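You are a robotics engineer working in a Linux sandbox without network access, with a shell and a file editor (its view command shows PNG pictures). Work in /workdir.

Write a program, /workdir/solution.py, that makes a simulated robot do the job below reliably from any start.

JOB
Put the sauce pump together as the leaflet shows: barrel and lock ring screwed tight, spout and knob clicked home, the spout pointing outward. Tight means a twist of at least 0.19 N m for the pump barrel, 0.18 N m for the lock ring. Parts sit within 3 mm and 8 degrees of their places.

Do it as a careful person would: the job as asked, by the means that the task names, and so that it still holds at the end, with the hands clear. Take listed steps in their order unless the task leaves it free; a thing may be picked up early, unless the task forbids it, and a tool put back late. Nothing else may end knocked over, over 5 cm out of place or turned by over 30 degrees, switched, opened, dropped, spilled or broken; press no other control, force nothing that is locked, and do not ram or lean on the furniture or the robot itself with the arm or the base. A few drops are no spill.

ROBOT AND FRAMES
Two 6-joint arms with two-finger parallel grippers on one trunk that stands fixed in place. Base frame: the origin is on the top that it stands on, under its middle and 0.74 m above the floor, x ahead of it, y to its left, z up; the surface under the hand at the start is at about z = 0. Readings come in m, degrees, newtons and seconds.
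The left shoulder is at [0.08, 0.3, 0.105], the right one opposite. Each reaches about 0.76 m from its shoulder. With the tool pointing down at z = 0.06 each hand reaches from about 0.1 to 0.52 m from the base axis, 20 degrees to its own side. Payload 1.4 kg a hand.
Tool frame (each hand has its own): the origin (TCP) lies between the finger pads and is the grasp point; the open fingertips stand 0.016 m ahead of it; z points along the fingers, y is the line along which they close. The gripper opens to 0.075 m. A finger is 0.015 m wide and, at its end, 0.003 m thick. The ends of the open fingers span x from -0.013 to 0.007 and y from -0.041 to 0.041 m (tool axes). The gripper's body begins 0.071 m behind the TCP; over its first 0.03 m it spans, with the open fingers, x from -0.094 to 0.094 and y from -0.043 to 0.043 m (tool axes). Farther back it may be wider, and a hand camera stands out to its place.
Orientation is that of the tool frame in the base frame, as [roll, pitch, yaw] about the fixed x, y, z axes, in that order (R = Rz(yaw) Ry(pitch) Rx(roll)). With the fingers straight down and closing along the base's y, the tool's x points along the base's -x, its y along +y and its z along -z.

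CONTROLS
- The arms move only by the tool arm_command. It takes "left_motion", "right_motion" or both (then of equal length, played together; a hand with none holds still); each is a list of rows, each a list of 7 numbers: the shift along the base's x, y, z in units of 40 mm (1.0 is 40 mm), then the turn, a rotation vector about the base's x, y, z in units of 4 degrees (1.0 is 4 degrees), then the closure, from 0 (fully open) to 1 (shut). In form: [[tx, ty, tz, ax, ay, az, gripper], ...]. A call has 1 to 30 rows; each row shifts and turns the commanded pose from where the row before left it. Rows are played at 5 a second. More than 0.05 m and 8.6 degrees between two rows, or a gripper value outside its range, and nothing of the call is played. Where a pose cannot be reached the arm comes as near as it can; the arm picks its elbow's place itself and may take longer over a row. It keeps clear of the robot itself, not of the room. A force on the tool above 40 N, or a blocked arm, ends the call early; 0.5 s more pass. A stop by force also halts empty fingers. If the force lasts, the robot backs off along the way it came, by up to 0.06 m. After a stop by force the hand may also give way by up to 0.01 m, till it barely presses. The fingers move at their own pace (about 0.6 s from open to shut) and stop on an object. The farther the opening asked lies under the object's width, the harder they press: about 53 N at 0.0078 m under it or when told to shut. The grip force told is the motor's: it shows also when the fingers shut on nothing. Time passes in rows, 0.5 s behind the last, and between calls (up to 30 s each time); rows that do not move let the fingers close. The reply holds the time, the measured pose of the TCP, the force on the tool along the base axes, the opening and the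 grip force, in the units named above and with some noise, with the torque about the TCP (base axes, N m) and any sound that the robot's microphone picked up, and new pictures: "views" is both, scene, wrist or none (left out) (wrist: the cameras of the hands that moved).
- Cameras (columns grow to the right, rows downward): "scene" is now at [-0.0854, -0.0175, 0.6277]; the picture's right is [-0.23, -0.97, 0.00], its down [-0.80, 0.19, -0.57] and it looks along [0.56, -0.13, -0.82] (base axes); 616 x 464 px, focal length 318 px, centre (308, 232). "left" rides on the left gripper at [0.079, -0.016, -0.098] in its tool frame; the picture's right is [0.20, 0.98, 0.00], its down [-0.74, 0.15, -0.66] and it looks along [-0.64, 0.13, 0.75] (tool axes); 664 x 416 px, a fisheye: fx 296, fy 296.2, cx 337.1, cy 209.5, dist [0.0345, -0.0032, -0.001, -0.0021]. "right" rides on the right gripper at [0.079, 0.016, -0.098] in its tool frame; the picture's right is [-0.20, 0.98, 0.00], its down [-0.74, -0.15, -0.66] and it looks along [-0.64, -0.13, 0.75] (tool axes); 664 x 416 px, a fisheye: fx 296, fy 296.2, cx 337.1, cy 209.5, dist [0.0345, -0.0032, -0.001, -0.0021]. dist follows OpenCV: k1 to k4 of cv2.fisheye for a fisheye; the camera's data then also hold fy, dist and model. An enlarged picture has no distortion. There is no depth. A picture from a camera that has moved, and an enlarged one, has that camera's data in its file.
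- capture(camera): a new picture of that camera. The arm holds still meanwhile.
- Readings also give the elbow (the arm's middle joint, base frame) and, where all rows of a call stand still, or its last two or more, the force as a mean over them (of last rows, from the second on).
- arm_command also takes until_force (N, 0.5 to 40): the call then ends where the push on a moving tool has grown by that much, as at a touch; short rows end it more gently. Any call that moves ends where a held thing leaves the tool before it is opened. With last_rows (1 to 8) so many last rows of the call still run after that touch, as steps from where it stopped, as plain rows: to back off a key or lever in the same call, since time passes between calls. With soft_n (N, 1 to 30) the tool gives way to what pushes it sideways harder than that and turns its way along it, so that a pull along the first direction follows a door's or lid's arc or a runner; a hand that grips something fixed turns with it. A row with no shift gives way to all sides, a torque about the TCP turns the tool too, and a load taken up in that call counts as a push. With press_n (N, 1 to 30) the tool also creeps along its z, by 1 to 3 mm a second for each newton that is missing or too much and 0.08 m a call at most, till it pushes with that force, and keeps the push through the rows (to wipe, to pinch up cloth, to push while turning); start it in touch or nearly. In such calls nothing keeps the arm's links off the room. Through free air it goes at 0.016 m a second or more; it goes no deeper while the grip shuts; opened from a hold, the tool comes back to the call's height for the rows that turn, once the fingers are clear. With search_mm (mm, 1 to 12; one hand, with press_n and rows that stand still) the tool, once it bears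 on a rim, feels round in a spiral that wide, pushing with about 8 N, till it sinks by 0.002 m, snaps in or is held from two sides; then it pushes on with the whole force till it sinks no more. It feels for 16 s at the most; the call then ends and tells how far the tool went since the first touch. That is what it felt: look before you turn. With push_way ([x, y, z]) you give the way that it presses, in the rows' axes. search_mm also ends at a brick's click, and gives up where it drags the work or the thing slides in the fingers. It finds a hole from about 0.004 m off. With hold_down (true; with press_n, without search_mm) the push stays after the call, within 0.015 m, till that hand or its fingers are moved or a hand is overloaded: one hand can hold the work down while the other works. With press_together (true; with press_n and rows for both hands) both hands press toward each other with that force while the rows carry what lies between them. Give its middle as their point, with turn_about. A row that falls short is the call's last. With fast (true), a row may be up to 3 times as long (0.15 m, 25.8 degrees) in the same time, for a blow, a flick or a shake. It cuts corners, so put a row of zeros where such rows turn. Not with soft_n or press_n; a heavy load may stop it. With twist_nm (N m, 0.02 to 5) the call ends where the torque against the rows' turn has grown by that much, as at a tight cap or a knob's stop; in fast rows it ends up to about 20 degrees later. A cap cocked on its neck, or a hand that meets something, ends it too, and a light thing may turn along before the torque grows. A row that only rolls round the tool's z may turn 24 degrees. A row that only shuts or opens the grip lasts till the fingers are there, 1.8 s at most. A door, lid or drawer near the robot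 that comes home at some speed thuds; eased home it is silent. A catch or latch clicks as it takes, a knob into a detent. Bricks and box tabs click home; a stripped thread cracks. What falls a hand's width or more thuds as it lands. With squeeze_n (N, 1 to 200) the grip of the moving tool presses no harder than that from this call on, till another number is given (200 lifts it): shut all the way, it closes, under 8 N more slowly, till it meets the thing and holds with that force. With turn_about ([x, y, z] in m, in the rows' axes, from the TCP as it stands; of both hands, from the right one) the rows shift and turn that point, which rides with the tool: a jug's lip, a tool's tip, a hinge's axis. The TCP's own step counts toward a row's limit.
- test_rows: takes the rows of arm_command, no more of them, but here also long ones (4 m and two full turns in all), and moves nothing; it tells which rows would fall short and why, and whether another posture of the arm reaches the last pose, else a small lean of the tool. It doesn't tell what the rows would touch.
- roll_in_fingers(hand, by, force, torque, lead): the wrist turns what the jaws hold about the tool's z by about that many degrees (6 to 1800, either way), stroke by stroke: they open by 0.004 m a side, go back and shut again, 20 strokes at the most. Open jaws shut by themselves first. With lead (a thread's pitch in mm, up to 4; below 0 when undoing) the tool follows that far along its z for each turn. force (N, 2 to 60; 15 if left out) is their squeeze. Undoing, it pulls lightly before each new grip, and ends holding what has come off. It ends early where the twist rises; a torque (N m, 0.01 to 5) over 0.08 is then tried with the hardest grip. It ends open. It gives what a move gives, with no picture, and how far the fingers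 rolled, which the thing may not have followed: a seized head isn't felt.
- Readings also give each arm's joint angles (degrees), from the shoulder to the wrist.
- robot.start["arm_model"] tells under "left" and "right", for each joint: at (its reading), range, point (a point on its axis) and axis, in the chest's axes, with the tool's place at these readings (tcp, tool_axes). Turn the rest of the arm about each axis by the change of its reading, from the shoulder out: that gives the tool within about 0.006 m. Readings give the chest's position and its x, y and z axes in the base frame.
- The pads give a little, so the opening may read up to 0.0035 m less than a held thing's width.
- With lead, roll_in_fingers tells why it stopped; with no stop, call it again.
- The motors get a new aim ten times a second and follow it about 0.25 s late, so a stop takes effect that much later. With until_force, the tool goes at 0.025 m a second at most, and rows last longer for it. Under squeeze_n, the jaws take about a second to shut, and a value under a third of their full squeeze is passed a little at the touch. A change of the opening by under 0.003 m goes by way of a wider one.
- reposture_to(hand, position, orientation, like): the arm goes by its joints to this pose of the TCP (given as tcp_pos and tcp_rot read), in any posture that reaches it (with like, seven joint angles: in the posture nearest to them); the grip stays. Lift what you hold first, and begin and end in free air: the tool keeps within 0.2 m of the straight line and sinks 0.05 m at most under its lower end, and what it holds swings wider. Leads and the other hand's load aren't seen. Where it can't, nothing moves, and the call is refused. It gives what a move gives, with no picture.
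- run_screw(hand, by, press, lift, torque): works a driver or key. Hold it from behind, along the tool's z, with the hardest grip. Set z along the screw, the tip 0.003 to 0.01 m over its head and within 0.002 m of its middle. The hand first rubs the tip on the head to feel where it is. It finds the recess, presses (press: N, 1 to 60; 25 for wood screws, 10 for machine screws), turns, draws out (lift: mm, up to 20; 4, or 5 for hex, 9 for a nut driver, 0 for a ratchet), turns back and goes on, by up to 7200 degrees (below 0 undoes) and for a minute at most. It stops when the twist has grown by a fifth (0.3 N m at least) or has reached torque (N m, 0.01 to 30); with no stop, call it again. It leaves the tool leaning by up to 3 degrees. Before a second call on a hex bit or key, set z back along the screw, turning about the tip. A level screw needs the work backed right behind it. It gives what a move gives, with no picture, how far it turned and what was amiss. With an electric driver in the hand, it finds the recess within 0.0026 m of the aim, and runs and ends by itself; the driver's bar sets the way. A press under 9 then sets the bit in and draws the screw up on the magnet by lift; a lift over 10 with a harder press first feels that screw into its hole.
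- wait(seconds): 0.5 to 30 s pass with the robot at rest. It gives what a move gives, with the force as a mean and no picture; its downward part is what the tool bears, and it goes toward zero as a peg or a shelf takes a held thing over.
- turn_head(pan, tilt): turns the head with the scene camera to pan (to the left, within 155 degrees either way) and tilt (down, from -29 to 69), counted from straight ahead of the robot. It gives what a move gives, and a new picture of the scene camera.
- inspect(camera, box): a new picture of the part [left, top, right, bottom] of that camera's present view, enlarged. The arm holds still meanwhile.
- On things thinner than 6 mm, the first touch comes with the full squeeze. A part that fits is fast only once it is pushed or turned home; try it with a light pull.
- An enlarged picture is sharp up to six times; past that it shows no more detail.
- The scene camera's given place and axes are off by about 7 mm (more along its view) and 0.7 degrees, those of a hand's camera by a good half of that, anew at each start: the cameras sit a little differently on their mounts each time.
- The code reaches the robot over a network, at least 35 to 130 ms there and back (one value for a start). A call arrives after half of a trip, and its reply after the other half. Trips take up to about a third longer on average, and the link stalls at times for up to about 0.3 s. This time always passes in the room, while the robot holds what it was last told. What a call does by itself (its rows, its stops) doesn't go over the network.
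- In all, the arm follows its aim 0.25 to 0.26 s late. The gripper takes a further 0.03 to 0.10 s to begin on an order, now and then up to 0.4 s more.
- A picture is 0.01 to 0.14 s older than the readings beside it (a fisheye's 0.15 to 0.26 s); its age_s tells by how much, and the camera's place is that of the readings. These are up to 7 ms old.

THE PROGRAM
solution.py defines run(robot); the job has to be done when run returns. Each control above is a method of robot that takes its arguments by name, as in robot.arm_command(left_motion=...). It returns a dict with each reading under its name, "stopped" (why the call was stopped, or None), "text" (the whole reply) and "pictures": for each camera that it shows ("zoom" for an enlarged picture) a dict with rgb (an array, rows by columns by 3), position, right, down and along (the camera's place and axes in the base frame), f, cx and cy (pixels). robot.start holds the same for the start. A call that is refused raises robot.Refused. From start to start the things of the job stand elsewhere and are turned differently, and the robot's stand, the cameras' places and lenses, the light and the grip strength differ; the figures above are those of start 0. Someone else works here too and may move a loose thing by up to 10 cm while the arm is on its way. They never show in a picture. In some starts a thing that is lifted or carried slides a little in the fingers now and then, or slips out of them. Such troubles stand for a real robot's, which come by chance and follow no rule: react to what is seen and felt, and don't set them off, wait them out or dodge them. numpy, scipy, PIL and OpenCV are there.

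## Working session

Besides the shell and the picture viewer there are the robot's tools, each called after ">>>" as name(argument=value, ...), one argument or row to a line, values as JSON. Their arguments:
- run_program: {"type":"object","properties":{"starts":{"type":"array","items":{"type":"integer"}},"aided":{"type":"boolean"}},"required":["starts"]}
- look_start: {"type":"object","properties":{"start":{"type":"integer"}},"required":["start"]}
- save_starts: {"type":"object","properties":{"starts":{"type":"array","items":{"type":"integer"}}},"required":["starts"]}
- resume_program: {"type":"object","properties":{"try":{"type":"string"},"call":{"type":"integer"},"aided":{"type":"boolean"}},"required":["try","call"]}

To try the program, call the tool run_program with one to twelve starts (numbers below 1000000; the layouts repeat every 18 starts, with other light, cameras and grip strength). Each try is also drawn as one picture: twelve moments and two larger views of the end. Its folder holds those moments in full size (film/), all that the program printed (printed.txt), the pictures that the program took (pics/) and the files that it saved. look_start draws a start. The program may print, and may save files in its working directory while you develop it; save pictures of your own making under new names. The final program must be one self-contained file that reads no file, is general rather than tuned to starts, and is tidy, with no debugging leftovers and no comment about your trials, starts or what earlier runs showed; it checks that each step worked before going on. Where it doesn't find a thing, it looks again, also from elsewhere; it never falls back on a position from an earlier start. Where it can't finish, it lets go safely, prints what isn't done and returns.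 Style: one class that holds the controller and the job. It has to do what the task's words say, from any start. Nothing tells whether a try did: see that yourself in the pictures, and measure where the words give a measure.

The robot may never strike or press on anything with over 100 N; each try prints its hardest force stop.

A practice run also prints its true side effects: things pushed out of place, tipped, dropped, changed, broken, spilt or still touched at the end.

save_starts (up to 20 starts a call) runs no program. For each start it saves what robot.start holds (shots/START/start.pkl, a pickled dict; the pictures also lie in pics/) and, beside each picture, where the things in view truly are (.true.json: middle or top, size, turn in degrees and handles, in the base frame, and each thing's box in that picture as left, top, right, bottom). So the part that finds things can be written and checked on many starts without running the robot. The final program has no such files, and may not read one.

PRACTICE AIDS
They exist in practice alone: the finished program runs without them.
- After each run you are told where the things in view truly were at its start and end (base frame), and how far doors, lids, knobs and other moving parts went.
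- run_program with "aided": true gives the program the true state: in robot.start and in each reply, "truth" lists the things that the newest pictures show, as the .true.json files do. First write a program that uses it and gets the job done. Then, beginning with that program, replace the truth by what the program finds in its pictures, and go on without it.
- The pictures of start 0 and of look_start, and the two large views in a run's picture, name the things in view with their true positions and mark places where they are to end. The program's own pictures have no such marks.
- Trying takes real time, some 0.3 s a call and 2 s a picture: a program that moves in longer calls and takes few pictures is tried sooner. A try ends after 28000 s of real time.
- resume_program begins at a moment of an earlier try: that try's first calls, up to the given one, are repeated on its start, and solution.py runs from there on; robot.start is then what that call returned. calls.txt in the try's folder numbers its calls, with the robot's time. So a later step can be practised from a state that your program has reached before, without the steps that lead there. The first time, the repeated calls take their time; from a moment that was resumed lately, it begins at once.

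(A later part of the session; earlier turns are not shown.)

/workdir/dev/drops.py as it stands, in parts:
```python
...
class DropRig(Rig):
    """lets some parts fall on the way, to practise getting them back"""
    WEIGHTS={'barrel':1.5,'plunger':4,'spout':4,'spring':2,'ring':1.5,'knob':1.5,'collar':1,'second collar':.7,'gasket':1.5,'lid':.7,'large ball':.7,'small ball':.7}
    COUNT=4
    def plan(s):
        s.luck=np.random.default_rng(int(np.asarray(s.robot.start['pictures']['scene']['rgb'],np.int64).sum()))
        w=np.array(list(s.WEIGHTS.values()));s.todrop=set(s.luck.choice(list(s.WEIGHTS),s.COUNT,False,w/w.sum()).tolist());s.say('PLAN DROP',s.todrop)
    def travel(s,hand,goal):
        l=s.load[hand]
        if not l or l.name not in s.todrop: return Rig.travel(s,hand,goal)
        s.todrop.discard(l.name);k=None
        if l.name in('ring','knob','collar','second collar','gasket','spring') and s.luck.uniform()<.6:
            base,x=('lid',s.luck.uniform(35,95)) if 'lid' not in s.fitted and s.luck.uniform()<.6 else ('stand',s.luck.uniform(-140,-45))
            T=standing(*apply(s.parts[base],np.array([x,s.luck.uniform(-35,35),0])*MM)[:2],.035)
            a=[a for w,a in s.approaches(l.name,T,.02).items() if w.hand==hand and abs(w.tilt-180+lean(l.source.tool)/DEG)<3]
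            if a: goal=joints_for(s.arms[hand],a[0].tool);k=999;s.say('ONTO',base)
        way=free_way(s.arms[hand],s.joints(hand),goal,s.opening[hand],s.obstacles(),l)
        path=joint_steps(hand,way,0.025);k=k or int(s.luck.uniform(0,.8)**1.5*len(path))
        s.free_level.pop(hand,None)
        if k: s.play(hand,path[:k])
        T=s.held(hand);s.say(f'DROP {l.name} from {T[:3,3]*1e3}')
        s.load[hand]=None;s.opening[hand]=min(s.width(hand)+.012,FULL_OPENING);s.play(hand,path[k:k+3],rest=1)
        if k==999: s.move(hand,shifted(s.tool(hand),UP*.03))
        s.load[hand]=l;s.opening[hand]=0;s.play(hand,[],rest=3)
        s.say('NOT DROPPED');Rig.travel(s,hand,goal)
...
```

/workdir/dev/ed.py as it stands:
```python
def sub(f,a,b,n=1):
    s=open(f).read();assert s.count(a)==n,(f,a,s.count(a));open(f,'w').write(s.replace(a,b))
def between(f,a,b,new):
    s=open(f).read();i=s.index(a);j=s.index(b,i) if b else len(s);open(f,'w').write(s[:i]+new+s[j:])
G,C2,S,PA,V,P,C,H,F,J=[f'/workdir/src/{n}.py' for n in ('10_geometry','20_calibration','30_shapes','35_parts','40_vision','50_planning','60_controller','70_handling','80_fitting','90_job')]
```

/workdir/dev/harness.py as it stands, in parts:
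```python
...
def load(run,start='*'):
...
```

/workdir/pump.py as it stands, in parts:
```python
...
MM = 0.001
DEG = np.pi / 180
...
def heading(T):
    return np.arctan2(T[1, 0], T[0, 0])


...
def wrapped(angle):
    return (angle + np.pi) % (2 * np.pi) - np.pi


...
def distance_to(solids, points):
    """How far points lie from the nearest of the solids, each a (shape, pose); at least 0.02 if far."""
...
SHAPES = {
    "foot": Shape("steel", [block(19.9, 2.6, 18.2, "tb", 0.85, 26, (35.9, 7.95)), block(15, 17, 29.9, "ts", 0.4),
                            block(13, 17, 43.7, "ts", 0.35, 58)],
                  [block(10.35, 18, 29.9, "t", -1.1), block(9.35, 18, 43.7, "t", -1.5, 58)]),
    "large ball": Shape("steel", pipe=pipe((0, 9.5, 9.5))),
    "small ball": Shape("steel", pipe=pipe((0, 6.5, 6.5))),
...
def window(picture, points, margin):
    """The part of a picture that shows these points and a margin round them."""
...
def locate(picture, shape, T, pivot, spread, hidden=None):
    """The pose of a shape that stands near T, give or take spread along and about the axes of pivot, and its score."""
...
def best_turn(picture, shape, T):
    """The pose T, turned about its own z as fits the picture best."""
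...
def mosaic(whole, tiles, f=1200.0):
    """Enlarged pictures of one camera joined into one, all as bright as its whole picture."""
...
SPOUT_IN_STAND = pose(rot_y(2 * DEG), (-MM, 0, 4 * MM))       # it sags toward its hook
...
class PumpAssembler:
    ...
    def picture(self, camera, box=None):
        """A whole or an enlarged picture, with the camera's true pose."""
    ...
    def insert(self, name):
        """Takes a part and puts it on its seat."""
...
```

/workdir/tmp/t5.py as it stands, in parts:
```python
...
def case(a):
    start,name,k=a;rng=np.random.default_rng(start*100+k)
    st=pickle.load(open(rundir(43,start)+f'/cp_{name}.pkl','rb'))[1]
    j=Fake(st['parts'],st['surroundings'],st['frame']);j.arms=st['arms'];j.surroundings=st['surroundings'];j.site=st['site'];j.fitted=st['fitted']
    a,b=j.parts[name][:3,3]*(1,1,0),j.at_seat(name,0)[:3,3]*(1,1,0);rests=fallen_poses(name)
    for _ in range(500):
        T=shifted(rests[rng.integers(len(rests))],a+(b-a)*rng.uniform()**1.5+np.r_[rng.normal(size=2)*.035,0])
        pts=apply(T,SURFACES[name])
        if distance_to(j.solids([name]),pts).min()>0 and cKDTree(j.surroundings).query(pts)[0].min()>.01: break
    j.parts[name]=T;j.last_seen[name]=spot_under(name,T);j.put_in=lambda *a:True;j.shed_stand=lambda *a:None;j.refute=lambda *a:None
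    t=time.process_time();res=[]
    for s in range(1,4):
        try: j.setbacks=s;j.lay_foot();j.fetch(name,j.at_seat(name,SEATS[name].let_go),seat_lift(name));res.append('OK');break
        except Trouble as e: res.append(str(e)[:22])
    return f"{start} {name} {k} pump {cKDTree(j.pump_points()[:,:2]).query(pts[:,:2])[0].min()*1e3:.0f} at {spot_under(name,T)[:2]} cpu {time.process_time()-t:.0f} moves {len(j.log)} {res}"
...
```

```bash
cd /workdir && for n in barrel plunger spring ring knob collar; do OMP_NUM_THREADS=1 timeout 280 python3 tmp/t5.py $n 2 > tmp/o_$n.txt 2>&1; echo "$n $(grep -c OK tmp/o_$n.txt) of $(wc -l < tmp/o_$n.txt)"; grep -v OK tmp/o_$n.txt | cut -c1-150 | head -6; done
```

```text
barrel 24 of 24
plunger 24 of 24
spring 24 of 24
ring 17 of 24
307 ring 0 pump 0 at [0.23 0.03] cpu 2 moves 0 ['no hand gets at the ri', 'no hand gets at the ri', 'no hand gets at the ri']
307 ring 1 pump 0 at [0.21 0.04] cpu 2 moves 0 ['no hand gets at the ri', 'no hand gets at the ri', 'no hand gets at the ri']
309 ring 0 pump 0 at [0.12 0.06] cpu 2 moves 0 ['no hand gets at the ri', 'no hand gets at the ri', 'no hand gets at the ri']
309 ring 1 pump 0 at [ 0.21 -0.07] cpu 2 moves 0 ['no hand gets at the ri', 'no hand gets at the ri', 'no hand gets at the ri']
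311 ring 0 pump 30 at [ 0.3  -0.01] cpu 2 moves 0 ['no hand gets at the ri', 'no hand gets at the ri', 'no hand gets at the ri']
311 ring 1 pump 48 at [ 0.32 -0.03] cpu 1 moves 0 ['no hand gets at the ri', 'no hand gets at the ri', 'no hand gets at the ri']
knob 21 of 24
307 knob 0 pump 0 at [0.22 0.03] cpu 2 moves 0 ['no hand gets at the kn', 'no hand gets at the kn', 'no hand gets at the kn']
315 knob 1 pump 26 at [ 0.21 -0.09] cpu 2 moves 0 ['no hand gets at the kn', 'no hand gets at the kn', 'no hand gets at the kn']
316 knob 0 pump 162 at [ 0.31 -0.11] cpu 2 moves 0 ['no hand gets at the kn', 'no hand gets at the kn', 'no hand gets at the kn']
collar 19 of 24
309 collar 1 pump 6 at [0.2  0.01] cpu 2 moves 0 ['no hand gets at the co', 'no hand gets at the co', 'no hand gets at the co']
311 collar 1 pump 9 at [ 0.23 -0.07] cpu 2 moves 0 ['no hand gets at the co', 'no hand gets at the co', 'no hand gets at the co']
312 collar 0 pump 93 at [ 0.32 -0.13] cpu 2 moves 0 ['no hand gets at the co', 'no hand gets at the co', 'no hand gets at the co']
312 collar 1 pump 199 at [ 0.37 -0.22] cpu 2 moves 0 ['no hand gets at the co', 'no hand gets at the co', 'no hand gets at the co']
314 collar 1 pump 22 at [ 0.28 -0.01] cpu 5 moves 1 ['no hand gets at the co', 'no hand gets at the co', 'no hand gets at the co']
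```

```bash
cd /workdir && sed -e 's/rests=fallen_poses(name)/rests=[standing(0,0,0,y*DEG) for y in range(0,360,5)]/' -e "s/f'\/cp_{name}.pkl'/f'\/cp_{name.replace(chr(32),chr(95))}.pkl'/" tmp/t5.py > tmp/t6.py; for n in ring knob collar gasket lid "large ball" "small ball"; do OMP_NUM_THREADS=1 timeout 280 python3 tmp/t6.py "$n" 3 > tmp/o.txt 2>&1; echo "$n $(grep -c OK tmp/o.txt) of $(wc -l < tmp/o.txt)"; grep -v OK tmp/o.txt | cut -c1-100 | head -6; done
```

```text
ring 35 of 36
309 ring 0 pump 0 at [0.12 0.06] cpu 18 moves 0 ['no hand gets at the ri', 'no hand gets at the ri',
knob 34 of 36
313 knob 0 pump 1 at [ 0.17 -0.03] cpu 26 moves 0 ['no hand gets at the kn', 'no hand gets at the kn
313 knob 2 pump 0 at [0.17 0.03] cpu 24 moves 0 ['no hand gets at the kn', 'no hand gets at the kn',
collar 35 of 36
309 collar 0 pump 1 at [0.1  0.01] cpu 16 moves 0 ['no hand gets at the co', 'no hand gets at the co
gasket 36 of 36
lid 36 of 36
large ball 35 of 36
310 large ball 1 pump 214 at [ 0.18 -0.21] cpu 13 moves 0 ['no hand gets at the la', 'no hand gets a
small ball 36 of 36
```

```bash
cd /workdir && python3 - <<'E'
import sys;sys.path.insert(0,'dev')
from ed import *
sub('dev/drops.py',"s.luck.choice(list(s.WEIGHTS),s.COUNT,False,w/w.sum()).tolist());","s.luck.choice(list(s.WEIGHTS),s.COUNT,False,w/w.sum()).tolist())|{'spout'};")
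sub('dev/drops.py',"COUNT=4","COUNT=2")
sub('dev/drops.py',"'barrel':1.5,'plunger':4,'spout':4,","'barrel':1,'plunger':1,")
E
cp dev/drops.py solution.py; python3 dev/lint.py | head
```

```text
unused ['__init__']
twice []
2187 lines; over 120: 77 over 130: 27 max 148
```

>>> run_program(
  starts=[406,407,408,409,410,411],
  aided=true,
)

```text
start 406: the program ran to its end; ended at 1775 s after 946 calls; force stops 0; side effects: none; picture: runs/045_start406/film.png
truly, at the start (base frame, m): valve foot middle [0.111, -0.109, 0.022], turned -86.0 degrees; large ball middle [0.435, -0.005, 0.01], turned 113.0 degrees; small ball middle [0.431, -0.221, 0.007], turned 66.0 degrees; return spring middle [0.263, 0.268, 0.018], turned 68.0 degrees; plunger middle [0.2, 0.259, 0.05], turned 79.0 degrees; lid gasket middle [0.212, -0.031, 0.004], turned -4.0 degrees; pump lid middle [0.336, 0.023, 0.007], turned -87.0 degrees; portion collar middle [0.179, -0.242, 0.005], turned 61.0 degrees; portion collar middle [0.431, -0.068, 0.005], turned -34.0 degrees; pump barrel middle [0.215, 0.077, 0.05], turned -91.0 degrees; spout tube middle [0.36, -0.155, 0.068], turned 0.0 degrees; lock ring middle [0.172, -0.338, 0.009], turned -6.0 degrees; plunger knob middle [0.344, -0.223, 0.012], turned -138.0 degrees; jet strainer middle [0.341, -0.403, 0.016], turned 90.0 degrees; jet strainer middle [0.297, -0.403, 0.016], turned 90.0 degrees; jet strainer middle [0.341, -0.447, 0.016], turned 90.0 degrees
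truly, at the end (base frame, m): valve foot middle [0.231, 0.067, 0.03], turned 71.0 degrees; small ball middle [0.243, 0.096, 0.03], turned 25.0 degrees; plunger middle [0.311, 0.009, 0.038], turned 63.0 degrees; lid gasket middle [0.286, 0.02, 0.037], turned -87.0 degrees; pump lid middle [0.308, 0.039, 0.04], turned 72.0 degrees; portion collar middle [0.179, -0.242, 0.005], turned 61.0 degrees; portion collar middle [0.444, -0.295, 0.005], turned -98.0 degrees; pump barrel middle [0.265, 0.027, 0.036], turned -107.0 degrees; spout tube middle [0.302, 0.049, 0.046], turned -111.0 degrees; lock ring middle [0.288, -0.319, 0.009], turned 2.0 degrees; plunger knob middle [0.344, -0.223, 0.012], turned -138.0 degrees; spray header middle [0.255, -0.67, 0.02], turned -90.0 degrees; jet strainer middle [0.209, -0.447, 0.016], turned 90.0 degrees; jet strainer middle [0.209, -0.403, 0.016], turned 90.0 degrees; jet strainer middle [0.253, -0.447, 0.016], turned 90.0 degrees; jet strainer middle [0.253, -0.403, 0.016], turned 90.0 degrees
Trouble: the plunger slipped out of the fingers.
Trouble: the spout slipped out of the fingers.
Trouble: the spout does not rest where it was put.
Trouble: the pump is not where it was.
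Trouble: the pump is not where it was.
Trouble: the ring slipped out of the fingers.
Trouble: something is in the way of the right hand.
Trouble: the pump is not where it was.
Trouble: the pump is not where it was.
Trouble: the pump is not where it was.
Trouble: the pump is not where it was.
Trouble: the pump is not where it was.
Trouble: the pump is not where it was.
Trouble: the pump is not where it was.
Trouble: the pump is not where it was.
Not done: fitting the ring, fitting the collar, fitting the second collar, fitting the knob.
calls 946 clock 1539.5 cpu 521

start 407: the program ran to its end; ended at 1602 s after 842 calls; force stops 0; side effects: none; picture: runs/045_start407/film.png
truly, at the start (base frame, m): valve foot middle [0.278, 0.091, 0.022], turned -170.0 degrees; large ball middle [0.449, -0.283, 0.01], turned 88.0 degrees; small ball middle [0.13, -0.091, 0.007], turned 17.0 degrees; return spring middle [0.398, 0.106, 0.018], turned 173.0 degrees; plunger middle [0.148, 0.163, 0.05], turned 94.0 degrees; lid gasket middle [0.383, 0.205, 0.004], turned -76.0 degrees; pump lid middle [0.414, -0.063, 0.007], turned -105.0 degrees; portion collar middle [0.313, -0.135, 0.005], turned -88.0 degrees; pump barrel middle [0.505, 0.251, 0.05], turned 27.0 degrees; spout tube middle [0.4, -0.236, 0.068], turned -11.0 degrees; lock ring middle [0.276, -0.022, 0.009], turned -156.0 degrees; plunger knob middle [0.331, -0.318, 0.012], turned 163.0 degrees; drying block middle [0.321, -0.221, 0.017], turned -101.0 degrees; jet strainer middle [0.391, -0.453, 0.016], turned 90.0 degrees; jet strainer middle [0.347, -0.453, 0.016], turned 90.0 degrees; jet strainer middle [0.303, -0.453, 0.016], turned 90.0 degrees
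truly, at the end (base frame, m): valve foot middle [0.149, -0.017, 0.022], turned 113.0 degrees; small ball middle [0.137, 0.012, 0.025], turned 25.0 degrees; return spring middle [0.159, -0.04, 0.048], turned 130.0 degrees; plunger middle [0.159, -0.041, 0.116], turned 87.0 degrees; pump lid middle [0.15, -0.018, 0.101], turned 113.0 degrees; portion collar middle [0.159, -0.041, 0.132], turned 5.0 degrees; portion collar middle [0.159, -0.041, 0.142], turned -109.0 degrees; pump barrel middle [0.159, -0.041, 0.068], turned -40.0 degrees; spout tube middle [0.127, 0.037, 0.097], turned 113.0 degrees; lock ring middle [0.159, -0.041, 0.117], turned -159.0 degrees; plunger knob middle [0.159, -0.041, 0.167], turned -129.0 degrees; jet strainer middle [0.259, -0.497, 0.016], turned 90.0 degrees; jet strainer middle [0.259, -0.453, 0.016], turned 90.0 degrees; spray header middle [0.305, -0.72, 0.02], turned -90.0 degrees; jet strainer middle [0.303, -0.497, 0.016], turned 90.0 degrees; jet strainer middle [0.303, -0.453, 0.016], turned 90.0 degrees
Trouble: the spout slipped out of the fingers.
Trouble: the ring slipped out of the fingers.
Trouble: the second collar slipped out of the fingers.
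The pump is put together.
calls 842 clock 1600.7 cpu 234

start 408: the program ran to its end; ended at 1888 s after 1018 calls; force stops 0; side effects: none; picture: runs/045_start408/film.png
truly, at the start (base frame, m): valve foot middle [0.332, 0.073, 0.022], turned 65.0 degrees; large ball middle [0.199, -0.173, 0.01], turned -25.0 degrees; return spring middle [0.199, -0.125, 0.018], turned 101.0 degrees; plunger middle [0.19, 0.375, 0.05], turned 118.0 degrees; lid gasket middle [0.346, 0.395, 0.004], turned 89.0 degrees; pump lid middle [0.174, 0.148, 0.007], turned -11.0 degrees; portion collar middle [0.245, -0.27, 0.005], turned -147.0 degrees; portion collar middle [0.196, 0.049, 0.005], turned 76.0 degrees; pump barrel middle [0.391, 0.206, 0.05], turned -31.0 degrees; spout tube middle [0.433, -0.065, 0.068], turned 1.0 degrees; lock ring middle [0.513, -0.19, 0.009], turned 99.0 degrees; plunger knob middle [0.121, 0.011, 0.012], turned -125.0 degrees; jet strainer middle [0.391, -0.353, 0.016], turned 90.0 degrees; jet strainer middle [0.347, -0.353, 0.016], turned 90.0 degrees; jet strainer middle [0.391, -0.397, 0.016], turned 90.0 degrees; jet strainer middle [0.303, -0.353, 0.016], turned 90.0 degrees
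truly, at the end (base frame, m): valve foot middle [0.266, 0.047, 0.022], turned 71.0 degrees; large ball middle [0.258, 0.022, 0.028], turned 75.0 degrees; small ball middle [0.276, 0.077, 0.025], turned -180.0 degrees; return spring middle [0.258, 0.021, 0.048], turned 104.0 degrees; plunger middle [0.257, 0.022, 0.116], turned -7.0 degrees; pump lid middle [0.265, 0.046, 0.101], turned 72.0 degrees; portion collar middle [0.257, 0.022, 0.132], turned -76.0 degrees; portion collar middle [0.258, 0.022, 0.142], turned 12.0 degrees; pump barrel middle [0.257, 0.022, 0.068], turned -65.0 degrees; spout tube middle [0.283, 0.102, 0.097], turned 73.0 degrees; lock ring middle [0.257, 0.022, 0.117], turned 117.0 degrees; plunger knob middle [0.257, 0.022, 0.167], turned -113.0 degrees; spray header middle [0.305, -0.62, 0.02], turned -90.0 degrees; jet strainer middle [0.259, -0.397, 0.016], turned 90.0 degrees
Trouble: the spring slipped out of the fingers.
Trouble: the spout slipped out of the fingers.
Trouble: something is in the way of the right hand.
Trouble: the knob slipped out of the fingers.
The pump is put together.
calls 1018 clock 1885.6 cpu 340

start 409: the program ran to its end; ended at 1680 s after 934 calls; force stops 0; side effects: none; picture: runs/045_start409/film.png
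truly, at the start (base frame, m): valve foot middle [0.169, -0.191, 0.022], turned 110.0 degrees; large ball middle [0.336, -0.119, 0.01], turned 69.0 degrees; small ball middle [0.209, -0.007, 0.007], turned 56.0 degrees; return spring middle [0.452, 0.201, 0.018], turned -145.0 degrees; plunger middle [0.355, 0.212, 0.05], turned 166.0 degrees; lid gasket middle [0.273, -0.094, 0.004], turned 81.0 degrees; pump lid middle [0.432, 0.037, 0.007], turned 123.0 degrees; portion collar middle [0.223, -0.311, 0.005], turned 40.0 degrees; portion collar middle [0.431, -0.317, 0.005], turned -123.0 degrees; pump barrel middle [0.138, 0.17, 0.05], turned -25.0 degrees; spout tube middle [0.406, -0.216, 0.068], turned -10.0 degrees; lock ring middle [0.427, -0.087, 0.009], turned 84.0 degrees; plunger knob middle [0.157, 0.019, 0.012], turned 162.0 degrees; drying block middle [0.327, -0.202, 0.017], turned -100.0 degrees; jet strainer middle [0.391, -0.453, 0.016], turned 90.0 degrees; jet strainer middle [0.347, -0.453, 0.016], turned 90.0 degrees
truly, at the end (base frame, m): valve foot middle [0.248, 0.085, 0.022], turned 114.0 degrees; small ball middle [0.236, 0.114, 0.025], turned 64.0 degrees; plunger middle [0.259, 0.061, 0.116], turned 130.0 degrees; lid gasket middle [0.259, 0.061, 0.09], turned 89.0 degrees; pump lid middle [0.248, 0.083, 0.101], turned 114.0 degrees; portion collar middle [0.259, 0.061, 0.132], turned 139.0 degrees; portion collar middle [0.259, 0.061, 0.142], turned -24.0 degrees; pump barrel middle [0.259, 0.061, 0.068], turned -47.0 degrees; spout tube middle [0.225, 0.138, 0.097], turned 115.0 degrees; lock ring middle [0.259, 0.061, 0.117], turned 54.0 degrees; plunger knob middle [0.259, 0.061, 0.167], turned 170.0 degrees; jet strainer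 middle [0.259, -0.497, 0.016], turned 90.0 degrees; jet strainer middle [0.259, -0.453, 0.016], turned 90.0 degrees; spray header middle [0.305, -0.72, 0.02], turned -90.0 degrees; jet strainer middle [0.303, -0.497, 0.016], turned 90.0 degrees; jet strainer middle [0.303, -0.453, 0.016], turned 90.0 degrees
Trouble: the plunger slipped out of the fingers.
Trouble: the spout slipped out of the fingers.
Trouble: the ring is not where it was.
Trouble: the second collar slipped out of the fingers.
The pump is put together.
calls 934 clock 1676.9 cpu 287

start 410: the program ran to its end; ended at 1751 s after 948 calls; force stops 0; side effects: none; picture: runs/045_start410/film.png
truly, at the start (base frame, m): valve foot middle [0.317, 0.155, 0.022], turned 17.0 degrees; large ball middle [0.494, -0.221, 0.01], turned 149.0 degrees; small ball middle [0.233, -0.26, 0.007], turned 143.0 degrees; return spring middle [0.25, 0.012, 0.018], turned -17.0 degrees; plunger middle [0.182, 0.326, 0.05], turned -59.0 degrees; lid gasket middle [0.117, -0.093, 0.004], turned -7.0 degrees; pump lid middle [0.449, 0.05, 0.007], turned -94.0 degrees; portion collar middle [0.328, -0.212, 0.005], turned 28.0 degrees; portion collar middle [0.234, -0.206, 0.005], turned -82.0 degrees; pump barrel middle [0.141, 0.129, 0.05], turned -123.0 degrees; spout tube middle [0.417, -0.099, 0.068], turned -5.0 degrees; lock ring middle [0.332, 0.032, 0.009], turned -116.0 degrees; plunger knob middle [0.299, -0.277, 0.012], turned 76.0 degrees; jet strainer middle [0.391, -0.353, 0.016], turned 90.0 degrees; jet strainer middle [0.347, -0.353, 0.016], turned 90.0 degrees; jet strainer middle [0.391, -0.397, 0.016], turned 90.0 degrees
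truly, at the end (base frame, m): valve foot middle [0.199, -0.05, 0.022], turned -92.0 degrees; small ball middle [0.197, -0.081, 0.025], turned 171.0 degrees; return spring middle [0.199, -0.022, 0.048], turned -32.0 degrees; plunger middle [0.199, -0.024, 0.116], turned -165.0 degrees; lid gasket middle [0.2, -0.024, 0.09], turned 20.0 degrees; pump lid middle [0.199, -0.048, 0.101], turned -93.0 degrees; portion collar middle [0.2, -0.024, 0.132], turned 85.0 degrees; portion collar middle [0.2, -0.024, 0.142], turned -40.0 degrees; pump barrel middle [0.2, -0.024, 0.068], turned -122.0 degrees; spout tube middle [0.197, -0.108, 0.097], turned -92.0 degrees; lock ring middle [0.2, -0.024, 0.118], turned -146.0 degrees; plunger knob middle [0.199, -0.024, 0.167], turned 148.0 degrees; spray header middle [0.305, -0.62, 0.02], turned -90.0 degrees; jet strainer middle [0.259, -0.397, 0.016], turned 90.0 degrees; jet strainer middle [0.259, -0.353, 0.016], turned 90.0 degrees; jet strainer middle [0.303, -0.397, 0.016], turned 90.0 degrees
Trouble: the large ball slipped out of the fingers.
Trouble: the barrel slipped out of the fingers.
Trouble: the spout slipped out of the fingers.
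Trouble: the spout is not where it was.
The pump is put together.
calls 948 clock 1748.3 cpu 299

start 411: the program ran to its end; ended at 1948 s after 1029 calls; force stops 0; side effects: none; picture: runs/045_start411/film.png
truly, at the start (base frame, m): valve foot middle [0.393, -0.204, 0.022], turned 9.0 degrees; large ball middle [0.14, -0.265, 0.01], turned -89.0 degrees; return spring middle [0.285, 0.111, 0.018], turned 113.0 degrees; plunger middle [0.422, 0.119, 0.05], turned 156.0 degrees; lid gasket middle [0.317, 0.013, 0.004], turned -106.0 degrees; pump lid middle [0.42, -0.045, 0.007], turned -99.0 degrees; portion collar middle [0.302, -0.455, 0.005], turned 38.0 degrees; pump barrel middle [0.12, 0.121, 0.05], turned 137.0 degrees; spout tube middle [0.393, -0.343, 0.068], turned -5.0 degrees; lock ring middle [0.287, -0.18, 0.009], turned 167.0 degrees; plunger knob middle [0.434, -0.44, 0.012], turned -10.0 degrees; drying block middle [0.313, -0.337, 0.017], turned -95.0 degrees; sauce pump leaflet middle [0.62, -0.153, 0.133], turned -91.0 degrees; yellow divider middle [0.411, 0.62, 0.033], turned -90.0 degrees; white divider middle [0.371, 0.62, 0.033], turned -90.0 degrees; white divider middle [0.451, 0.62, 0.033], turned -90.0 degrees
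truly, at the end (base frame, m): valve foot middle [0.218, 0.028, 0.022], turned 88.0 degrees; large ball middle [0.216, 0.002, 0.028], turned -44.0 degrees; small ball middle [0.219, 0.06, 0.025], turned -97.0 degrees; plunger middle [0.216, 0.002, 0.116], turned 124.0 degrees; lid gasket middle [0.217, 0.002, 0.09], turned -94.0 degrees; pump lid middle [0.218, 0.027, 0.101], turned 88.0 degrees; portion collar middle [0.217, 0.002, 0.132], turned 128.0 degrees; portion collar middle [0.217, 0.002, 0.142], turned -133.0 degrees; pump barrel middle [0.217, 0.002, 0.068], turned 150.0 degrees; spout tube middle [0.219, 0.086, 0.097], turned 89.0 degrees; lock ring middle [0.217, 0.002, 0.117], turned 155.0 degrees; plunger knob middle [0.216, 0.002, 0.167], turned -12.0 degrees; jet strainer middle [0.259, -0.597, 0.016], turned 90.0 degrees; jet strainer middle [0.259, -0.553, 0.016], turned 90.0 degrees; jet strainer middle [0.303, -0.597, 0.016], turned 90.0 degrees; strainer block middle [0.325, -0.575, 0.007], turned -90.0 degrees
Trouble: the spout slipped out of the fingers.
Trouble: the stand came along with the spout.
Trouble: the stand came along with the spout.
Trouble: the second collar is not where it was.
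Trouble: the second collar slipped out of the fingers.
Trouble: the knob slipped out of the fingers.
The pump is put together.
calls 1029 clock 1945.4 cpu 335
```

```bash
cd /workdir && awk '/DROP spout/{f=1} f' runs/045_start406/log.txt | grep -a -v " find \|  fit \(plunger\|lid\)" | cut -c1-205 | sed -e 's/\["\(left\|right\) joints allow[^"]*", //' | sed -n 1,112p
```

```text
[566] DROP spout from [303.92 -43.44 114.64]
[567]    ! {} 'heard: thud']
[568] TROUBLE the spout slipped out of the fingers ['install', 'insert', 'insert', 'hover_load', 'hover_load', 'hover', 'travel', 'play']
[584]   fit spout -0.05 at [ 330.81 -154.75    3.99] d [ 0.08  0.35 -0.01] w [-0.28  0.02 -3.56]
[584]   fit spout 0.08 at [ 331.52 -153.78    3.95] d [-0.25  0.32 -0.05] w [ 0.05 -0.17 -9.08]
[585]   pump 0.78 at [159.03  61.41  -0.  ] 73.1 d [ 0.04 -0.03 -0.  ] w [-0.    0.   -0.02]
[586]   pump 0.77 at [159.06  61.44  -0.  ] 73.1 d [ 0.03  0.03 -0.  ] w [-0.    0.    0.02]
[586] PICK spout right tilt 0 merit 2.4 at [306.63 -34.61]
[591]   fit spout 0.76 at [307.4  -33.81   9.72] d [ 0.77  0.8  -0.05] w [ 0.49 -0.04 -0.08]
[599]   fit spout 0.71 at [307.65 -32.98  64.83] d [ 0.11  0.61 -1.71] w [ 0.01 -1.08 -0.32]
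[599] SETDOWN merit 2.6 to [326.48 -64.12   9.76] tilt 0 q [ 51.77  39.95  74.02  65.75   1.36 -37.37]
[602]   fit spout 0.60 at [326.64 -63.66  64.23] d [-0.02 -0.09  0.13] w [ 0.13  0.02 -0.02]
[605]    ! {'until_force': 8} "stopped in row 8 (right hand): the force on the tool changed by as much as was asked; the commanded pose n
[606]   fit spout 0.75 at [326.71 -64.79   8.84] d [-0.16 -0.21  0.83] w [-0.44  0.03 -0.1 ]
[609]   fit spout 0.75 at [326.22 -64.29   9.51] d [-0.26 -0.18 -0.26] w [-0.03  0.51 -0.26]
[609] PICK spout left tilt 40 merit 2.5 at [326.22 -64.29]
[616]   fit spout 0.76 at [328.73 -63.3    8.07] d [ 2.51  0.99 -1.44] w [ 0.45  2.26 -0.04]
[623]   fit spout 0.83 at [329.25 -64.7   66.3 ] d [ 0.   -0.91 -0.25] w [ 0.08 -0.02  0.06]
[623] SETDOWN merit 0.9 to [ 330.87 -154.6     4.  ] tilt 50 q [ -41.59   43.86   74.04   46.82   49.52 -114.15]
[626]   fit spout 0.74 at [ 330.58 -153.07   58.65] d [ 0.07  0.12 -0.16] w [ 0.07 -0.07 -0.02]
[628]   fit spout 0.73 at [ 330.6  -153.14   58.48] d [ 0.02  0.02 -0.17] w [ 0.02 -0.03 -0.02]
[628]   fit stand 0.86 at [ 332.64 -154.31   -0.35] d [ 0.9   0.79 -0.35] w [ 0.   -0.   -0.15]
[633]   fit spout 0.70 at [ 332.79 -154.7    35.7 ] d [0.04 0.09 0.03] w [ 0.04 -0.02 -0.01]
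[633]   fit stand 0.84 at [ 333.81 -153.69   -0.66] d [ 1.17  0.61 -0.31] w [-0.   -0.    0.19]
[636]   aligned [ 0.82 -0.17  1.69] lean 2.1
[637]    ! {'until_force': 6} "stopped in row 7 (left hand): the force on the tool changed by as much as was asked; the commanded pose now li
[638]    ! {'until_force': 6} "stopped in row 22 (left hand): the force on the tool changed by as much as was asked; the commanded pose now 
[638] LOWER spout True [ 0.02 -1.33  0.87]  p [ 340.32 -148.95   86.13] F [3.45, -1.53, 2.73] M [-0.02, 0.01, 0.02] w 16.7
[642]   fit spout 0.39 at [ 335.74 -154.33    4.  ] d [ 4.88  0.26 -0.  ] w [0.   0.   0.56]
[642] TROUBLE the spout does not rest where it was put ['install', 'insert', 'insert', 'fetch', 'set_aside', 'carry', 'set_down', 'set_down']
[657]   fit spout 0.55 at [ 332.52 -155.6     3.98] d [ 0.33  0.46 -0.02] w [  0.53  -0.12 -11.84]
[657]   fit spout 0.65 at [ 334.33 -156.15    3.99] d [ 0.21  0.27 -0.01] w [ 0.41 -0.13 -0.42]
[658]   pump 0.77 at [159.08  61.45  -0.  ] 73.1 d [ 0.05 -0.02 -0.  ] w [-0.  0. -0.]
[659]   pump 0.77 at [159.09  61.46  -0.  ] 73.1 d [ 0.01  0.01 -0.  ] w [-0.    0.    0.01]
[659] PICK spout left tilt 42 merit 1.1 at [ 334.33 -156.15]
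[664]   fit spout 0.52 at [ 333.66 -156.14    3.99] d [-0.66  0.01 -0.  ] w [ 0.   -0.    3.42]
[671]   fit stand 0.71 at [ 329.59 -157.01   -0.33] d [-3.59 -0.93 -0.33] w [ 0.   -0.   -0.05]
[672]   fit spout 0.69 at [ 330.26 -157.28   58.29] d [-1.59 -1.89 -1.  ] w [-0.45  2.77  1.11]
[672] BRING merit 1.4 to [175.91 116.97  32.  ] q [-37.16 -26.57 125.68  63.99  37.75  61.41]
[675]   fit spout 0.66 at [177.11 119.43 107.9 ] d [-0.08  0.25  0.15] w [ 0.12 -0.02  0.1 ]
[675]   pump 0.85 at [160.23  62.52  -0.04] 73.3 d [ 0.98  1.13 -0.05] w [-0.01 -0.01  0.14]
[680]   fit spout 0.57 at [178.02 117.73  99.38] d [-0.01 -0.05 -0.07] w [-0.11  0.04  0.11]
[680]   pump 0.84 at [160.27  62.59  -0.08] 73.2 d [ 1.01  1.17 -0.08] w [-0.01 -0.04  0.1 ]
[683]   aligned [-0.58 -0.4   0.34] lean 0.1
[687]    ! {'until_force': 8} "stopped in row 7 (left hand): the force on the tool changed by as much as was asked; the commanded pose now
[687] LOWER spout False [-1.03 -1.49  8.2 ]  p [179.05 125.86 143.64] F [-0.6, 1.3, 1.1] M [-0.06, -0.01, -0.03] w 16.7
[690]   fit spout 0.64 at [175.16 117.78  98.56] d [0.14 0.39 0.45] w [ 0.19 -0.07  0.1 ]
[690]   pump 0.82 at [160.14  62.6   -0.03] 72.7 d [ 1.42  1.01 -0.02] w [-0.   -0.03 -0.43]
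[695]   fit spout 0.64 at [176.08 118.07  99.83] d [-0.04 -0.21 -0.22] w [-0.16  0.05  0.13]
[695]   pump 0.84 at [159.79  62.55  -0.09] 72.7 d [ 1.12  0.96 -0.09] w [-0.01 -0.03 -0.48]
[698]   aligned [ 0.32  0.82 -0.49] lean 0.4
[702]    ! {'until_force': 8} "stopped in row 8 (left hand): the force on the tool changed by as much as was asked; the commanded pose now
[703]    ! {'press_n': 5, 'search_mm': 3, 'push_way': [0.0, 0.0, -1.0]} 'the left tool went since the first touch: [-0.0001, 0.0006, -0.00
[704]    ! {'until_force': 8} 'heard: snap']
[704] LOWER spout True [-1.25 -0.97 -0.79] snap p [179.25 127.03 134.3 ] F [1.81, 2.96, 4.02] M [-0.3, 0.0, -0.03] w 16.7
[710]   pump 0.54 at [159.15  61.41  -0.  ] 73.3 d [ 0.06 -0.04 -0.  ] w [0.   0.   0.18]
[710]   pump 0.54 at [159.15  61.42  -0.  ] 73.3 d [ 0.06 -0.04 -0.  ] w [0.   0.   0.19]
[710]   pump 0.51 at [160.17  61.57  -0.  ] 74.3 d [ 1.08  0.11 -0.  ] w [-0.   0.  16.2]
[710]   pump 0.54 at [159.16  61.41  -0.  ] 73.4 d [ 0.07 -0.05 -0.  ] w [  0.     0.   -14.73]
[710]   fit spout 0.28 at [175.82 116.91  31.99] d [ 0.02 -0.06 -0.01] w [ 0.09 -0.01  0.1 ]
[710]   fit spout 0.28 at [175.82 116.91  31.81] d [ 0.03 -0.06 -0.19] w [ 0.1  -0.    0.26]
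[710]   LOOK [175.8  116.97  32.  ] 0.05 None
[710]   pump 0.57 at [159.06  61.38   0.02] 73.2 d [ 0.   -0.06  0.01] w [ 0.    0.04 -0.08]
[710]   fit spout 0.28 at [175.8  116.91  31.22] d [-0.01 -0.01 -0.79] w [ 0.18 -0.23  0.64]
[710]   LOOK [175.8  116.92  32.01] 0.05 None
[710]   pump 0.57 at [159.06  61.38   0.02] 73.2 d [-0.   -0.06  0.01] w [ 0.    0.04 -0.08]
[710]   fit spout 0.28 at [175.81 116.88  31.74] d [ 0.01 -0.04 -0.27] w [ 0.1  -0.07  0.33]
[710]   SITS spout True
[711]   T: valve foot [167.  86.  22.] y73.0 t0 z[ 0. 44.] | spout tube [162.  95.  97.] y-123.0 t0 z[ 32. 161.]
[711] ## checkpoint ring clock 1307.3 cpu 222
[711] PICK ring right tilt 30 merit 2.7 at [ 171.55 -337.79]
[716]   fit ring 0.54 at [ 170.31 -339.42    0.  ] d [-1.24 -1.63  0.  ] w [ 0. -0. -0.]
[723]   fit ring 0.61 at [ 169.14 -339.47   30.49] d [-0.08  0.16  0.2 ] w [-0.44  0.21  0.08]
[723] BRING merit 1.8 to [159.13  61.38 114.02] q [ 55.77  11.1  100.13  61.48 -28.63 102.18]
[726]   fit ring 0.62 at [161.57  62.1  177.41] d [-0.12  0.23  0.66] w [0.21 0.18 0.02]
[726]   pump 0.42 at [159.62  60.94  -0.03] 73.1 d [ 0.47 -0.46 -0.03] w [-0.01  0.   -0.25]
[726]   pump 0.40 at [157.81  58.29  -0.  ] 72.1 d [-1.34 -3.13 -0.  ] w [-0.   -0.   -1.19]
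[726]   pump 0.41 at [157.76  58.3   -0.  ] 72.1 d [-1.48 -3.01 -0.  ] w [-0.   -0.   13.77]
[726]   pump 0.41 at [159.51  60.98  -0.  ] 73.0 d [ 0.41 -0.58 -0.  ] w [ -0.     0.   -15.37]
[726] TROUBLE the pump is not where it was ['install', 'insert', 'insert', 'put_in', 'align', '<lambda>', 'sight_seat', 'fit_pump', 'fit_pump']
[726] SETDOWN merit 2.7 to [ 170.31 -339.42    0.  ] tilt 30 q [ 23.53   1.45 141.64  62.36  19.24 -35.12]
[729]   fit ring 0.62 at [ 168.88 -339.73   31.91] d [ 0.03  0.16 -0.23] w [-0.01 -0.   -0.  ]
[733]   fit ring 0.61 at [ 170.1  -341.36    0.39] d [ 0.08  0.11 -0.08] w [ 0.39 -0.2  -0.01]
[736]   fit ring 0.56 at [ 170.8  -340.87    0.  ] d [ 0.49 -1.45  0.  ] w [ 0. -0.  0.]
[752]   pump 0.57 at [159.17  61.39  -0.  ] 73.3 d [-0.23  0.    0.  ] w [ 0.    0.   -0.42]
[752]   fit spout 0.29 at [175.87 116.91  31.99] d [ 0.01 -0.03 -0.01] w [0.05 0.   0.01]
[753]   pump 0.56 at [159.1   61.36   0.  ] 73.2 d [-0.07 -0.03  0.  ] w [ 0.    0.   -0.07]
[753]   fit spout 0.29 at [175.86 116.87  32.  ] d [ 0.01 -0.02 -0.  ] w [ 0.03  0.02 -0.08]
[753] PICK ring right tilt 20 merit 2.4 at [ 171.66 -339.47]
[758]   fit ring 0.54 at [ 170.22 -340.56    0.  ] d [-1.44 -1.09  0.  ] w [ 0.  0. -0.]
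[765]   fit ring 0.55 at [ 170.94 -338.77   30.25] d [ 0.07  0.41 -0.3 ] w [ 0.54 -0.32  0.  ]
[765] BRING merit 0.9 to [159.1   61.36 114.  ] q [ 59.96  12.32  93.98  67.45 -18.35 105.56]
[768]   fit ring 0.61 at [157.62  59.52 175.1 ] d [-0.26  0.36 -0.72] w [0.02 0.   0.  ]
[768]   pump 0.40 at [157.48  60.95  -0.01] 73.3 d [-1.58 -0.35 -0.01] w [-0.02  0.01  0.06]
[768]   pump 0.40 at [157.39  60.96   0.  ] 73.2 d [-1.71 -0.4  -0.  ] w [-0.   -0.   -0.02]
[768]   pump 0.36 at [156.51  58.64  -0.  ] 72.5 d [-2.71 -2.59 -0.  ] w [-0.    0.   14.33]
[768]   pump 0.37 at [157.31  60.98  -0.  ] 72.2 d [-1.69 -0.57 -0.  ] w [ -0.    -0.   -16.02]
[768] TROUBLE the pump is not where it was ['install', 'insert', 'insert', 'put_in', 'align', '<lambda>', 'sight_seat', 'fit_pump', 'fit_pump']
[768] SETDOWN merit 2.4 to [ 170.22 -340.56    0.  ] tilt 20 q [ 18.    -9.76 145.03  60.46  15.13 -42.64]
[769]    ! {} 'heard: thud', 'stopped in row 28 (right hand): the held thing left the tool; the commanded pose is now the measured one']
[769] TROUBLE in start_over the ring slipped out of the fingers ['start_over', 'clear_hands', 'set_down', 'set_down', 'hover', 'travel', 'travel', 'play']
[786]   pump 0.56 at [159.09  61.36  -0.  ] 73.2 d [-0.54  0.03  0.  ] w [ 0.    0.   -0.59]
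[786]   fit spout 0.29 at [175.85 116.87  32.  ] d [ 0.01 -0.02  0.  ] w [ 0.02  0.03 -0.08]
[787]   pump 0.56 at [159.09  61.35  -0.  ] 73.2 d [-0.01 -0.01  0.  ] w [ 0.    0.   -0.01]
[787]   fit spout 0.29 at [175.85 116.87  32.  ] d [ 0.01 -0.02 -0.  ] w [ 0.03  0.02 -0.06]
[787] PICK ring right tilt 15 merit 2.0 at [ 285.13 -318.15]
[792]   fit ring 0.71 at [ 286.1  -317.32    0.  ] d [0.97 0.83 0.  ] w [-0. -0. -0.]
[799]   fit ring 0.68 at [ 286.91 -316.34   30.18] d [ 0.29  0.08 -0.41] w [-0.12 -0.33  0.01]
[799] BRING merit -0.2 to [159.09  61.35 114.  ] q [74.8  18.23 79.53 66.61  1.63 -0.54]
[802]   fit ring 0.62 at [157.93  64.26 177.43] d [-0.04  0.07  0.02] w [ 0.06 -0.03  0.01]
[802]   pump 0.60 at [158.31  60.9   -0.02] 73.0 d [-0.8  -0.41 -0.02] w [-0.02 -0.01 -0.26]
[810]   fit ring 0.61 at [160.66  66.91 153.12] d [0.79 3.04 0.85] w [14.26 -3.63  0.18]
```

```bash
cd /workdir && python3 - <<'E'
import cv2,numpy as np,glob
fs=[f'runs/045_start406/fit_{n:04d}_spout.jpg' for n in (623,633,642,657,664,672,680,710)]
ims=[cv2.imread(f) for f in fs]
cv2.imwrite('tmp/a.png',np.vstack([np.hstack(ims[:4]),np.hstack(ims[4:])]))
E
```

```text
(no output)
```

View /workdir/tmp/a.png

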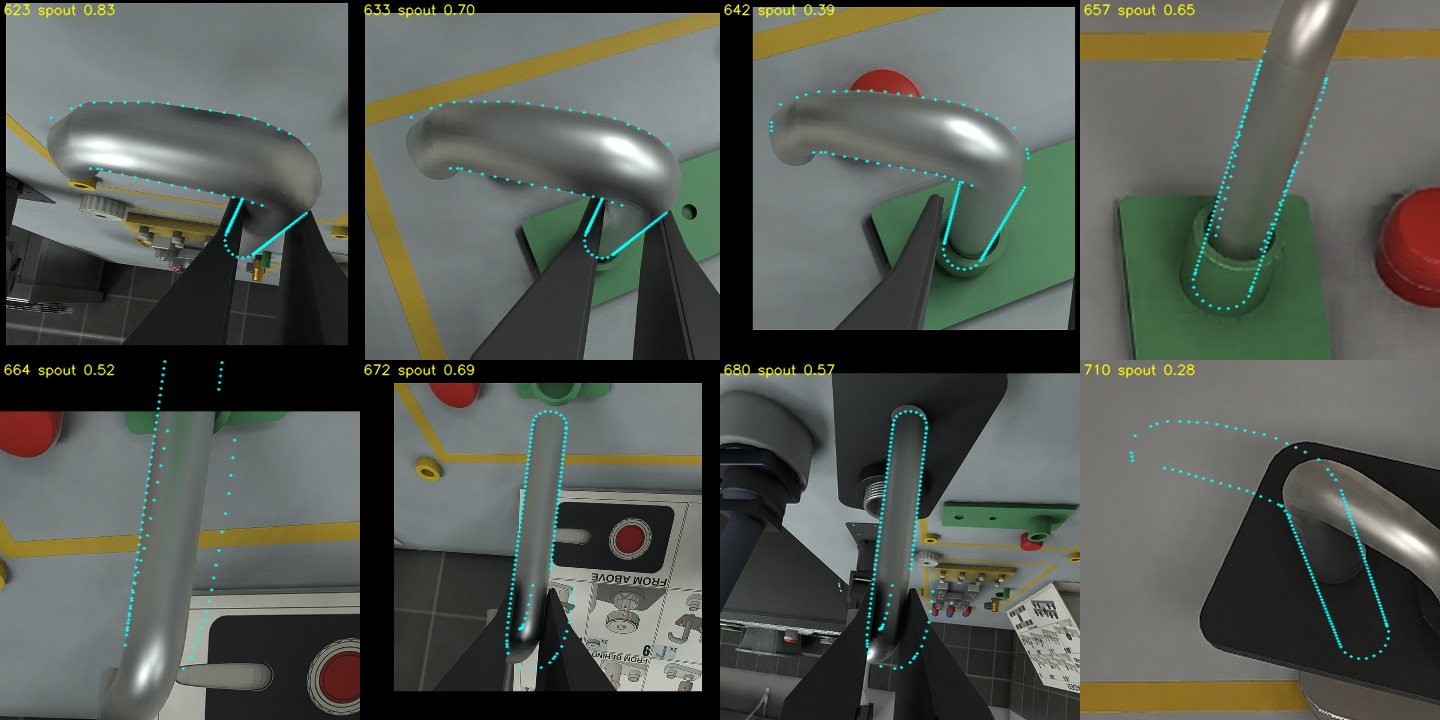

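```bash
cd /workdir && cat > tmp/mk.py <<'E'
import sys;sys.path[:0]=['/workdir','/workdir/dev']
from pump import *
from harness import *
cases=[]
for d in sorted(glob.glob('runs/04[1345]_start*')):
    if not os.path.exists(d+'/first.pkl'): continue
    p=pickle.load(open(d+'/first.pkl','rb'));p['rgb']=p['rgb'].astype(np.float32)
    W=pickle.load(open(d+'/cp_calibrate_left.pkl','rb'))[1]['parts']
    if 'spout' not in W: continue
    w=window(p,W['stand'][None,:3,3]+np.array([[0,0,0],[0,0,.12]]),.09);w['rgb']=w['rgb'].copy();cases.append((d[5:],w,W,heading(W['spout'])))
for run,start,n,yaw in ((45,406,657,None),(44,402,714,-102)):
    L=load(run,start);es=[e for e in L['log'] if n-12<=e['n']<=n and e['reply']['pictures']];ps=[dict(picture(L,e),pose=L['extra'][e['n']]['pose']) for e in es]
    p=mosaic(ps[0],ps[1:]);W=L['extra'][n+1 if n+1 in L['extra'] else n+2]['parts']
    w=window(p,W['stand'][None,:3,3]+np.array([[0,0,0],[0,0,.12]]),.09);w['rgb']=w['rgb'].copy();cases.append((f'{run}/{start}/{n}',w,W,heading(W['spout'])+(np.pi if yaw is None else 0)))
pickle.dump(cases,open('tmp/spoutcases.pkl','wb'));print(len(cases))
E
python3 tmp/mk.py; cat > tmp/t7.py <<'E'
import sys;sys.path[:0]=['/workdir','/workdir/dev']
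from pump import *
import pickle
for d,p,W,yaw in pickle.load(open('tmp/spoutcases.pkl','rb')):
    hidden=lambda pts:distance_to([(SHAPES[n],T) for n,T in W.items() if n!='spout'],pts)
    st=W['stand'];out=[]
    for T in (st,best_turn(p,SHAPES['spout'],st)):
        T=T@SPOUT_IN_STAND;U,sc=locate(p,SHAPES['spout'],T,T,(0.7 * MM, 0.7 * MM, 0.3 * MM, 0.01, 0.01, 0.1),hidden);out.append(f'{wrapped(heading(U)-yaw)/DEG:5.0f} {sc:.2f}')
    print(d,f'rel {wrapped(yaw-heading(st))/DEG:.0f}',out)
E
python3 tmp/t7.py | head -50
```

```text
26
043_start306 rel -0 ['   -0 0.80', '  160 0.74']
043_start307 rel -0 ['    0 0.71', ' -128 0.47']
043_start308 rel -1 ['   -0 0.76', '  156 0.62']
043_start309 rel -1 ['   -0 0.66', '    0 0.66']
043_start310 rel -0 ['   -0 0.81', '  156 0.69']
043_start311 rel -1 ['   -0 0.62', '   -0 0.62']
043_start312 rel -0 ['    0 0.59', '    0 0.59']
043_start313 rel 0 ['   -0 0.81', '  173 0.71']
043_start314 rel -1 ['   -0 0.76', '  146 0.68']
043_start315 rel -1 ['   -0 0.79', '   -0 0.79']
043_start316 rel -0 ['    0 0.79', '  161 0.69']
043_start317 rel -0 ['   -0 0.75', '   -0 0.75']
044_start400 rel -0 ['   -0 0.80', '  158 0.67']
044_start401 rel -0 ['   -0 0.62', '    0 0.61']
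044_start402 rel 0 ['   -0 0.61', '   -0 0.61']
044_start403 rel 0 ['   -0 0.77', '  172 0.65']
044_start404 rel -1 ['    0 0.73', '    0 0.73']
044_start405 rel -1 ['   -0 0.79', '   -0 0.79']
045_start406 rel -0 ['    0 0.79', '  162 0.67']
045_start407 rel -1 ['    0 0.74', '   -0 0.74']
045_start408 rel -0 ['   -0 0.68', '   -0 0.68']
045_start409 rel -1 ['    0 0.75', '  167 0.68']
045_start410 rel -0 ['   -0 0.77', '   -0 0.77']
045_start411 rel -1 ['    0 0.80', '  148 0.72']
45/406/657 rel -20 ['    9 0.55', ' -180 0.65']
44/402/714 rel -108 ['  108 0.26', '    0 0.61']
```

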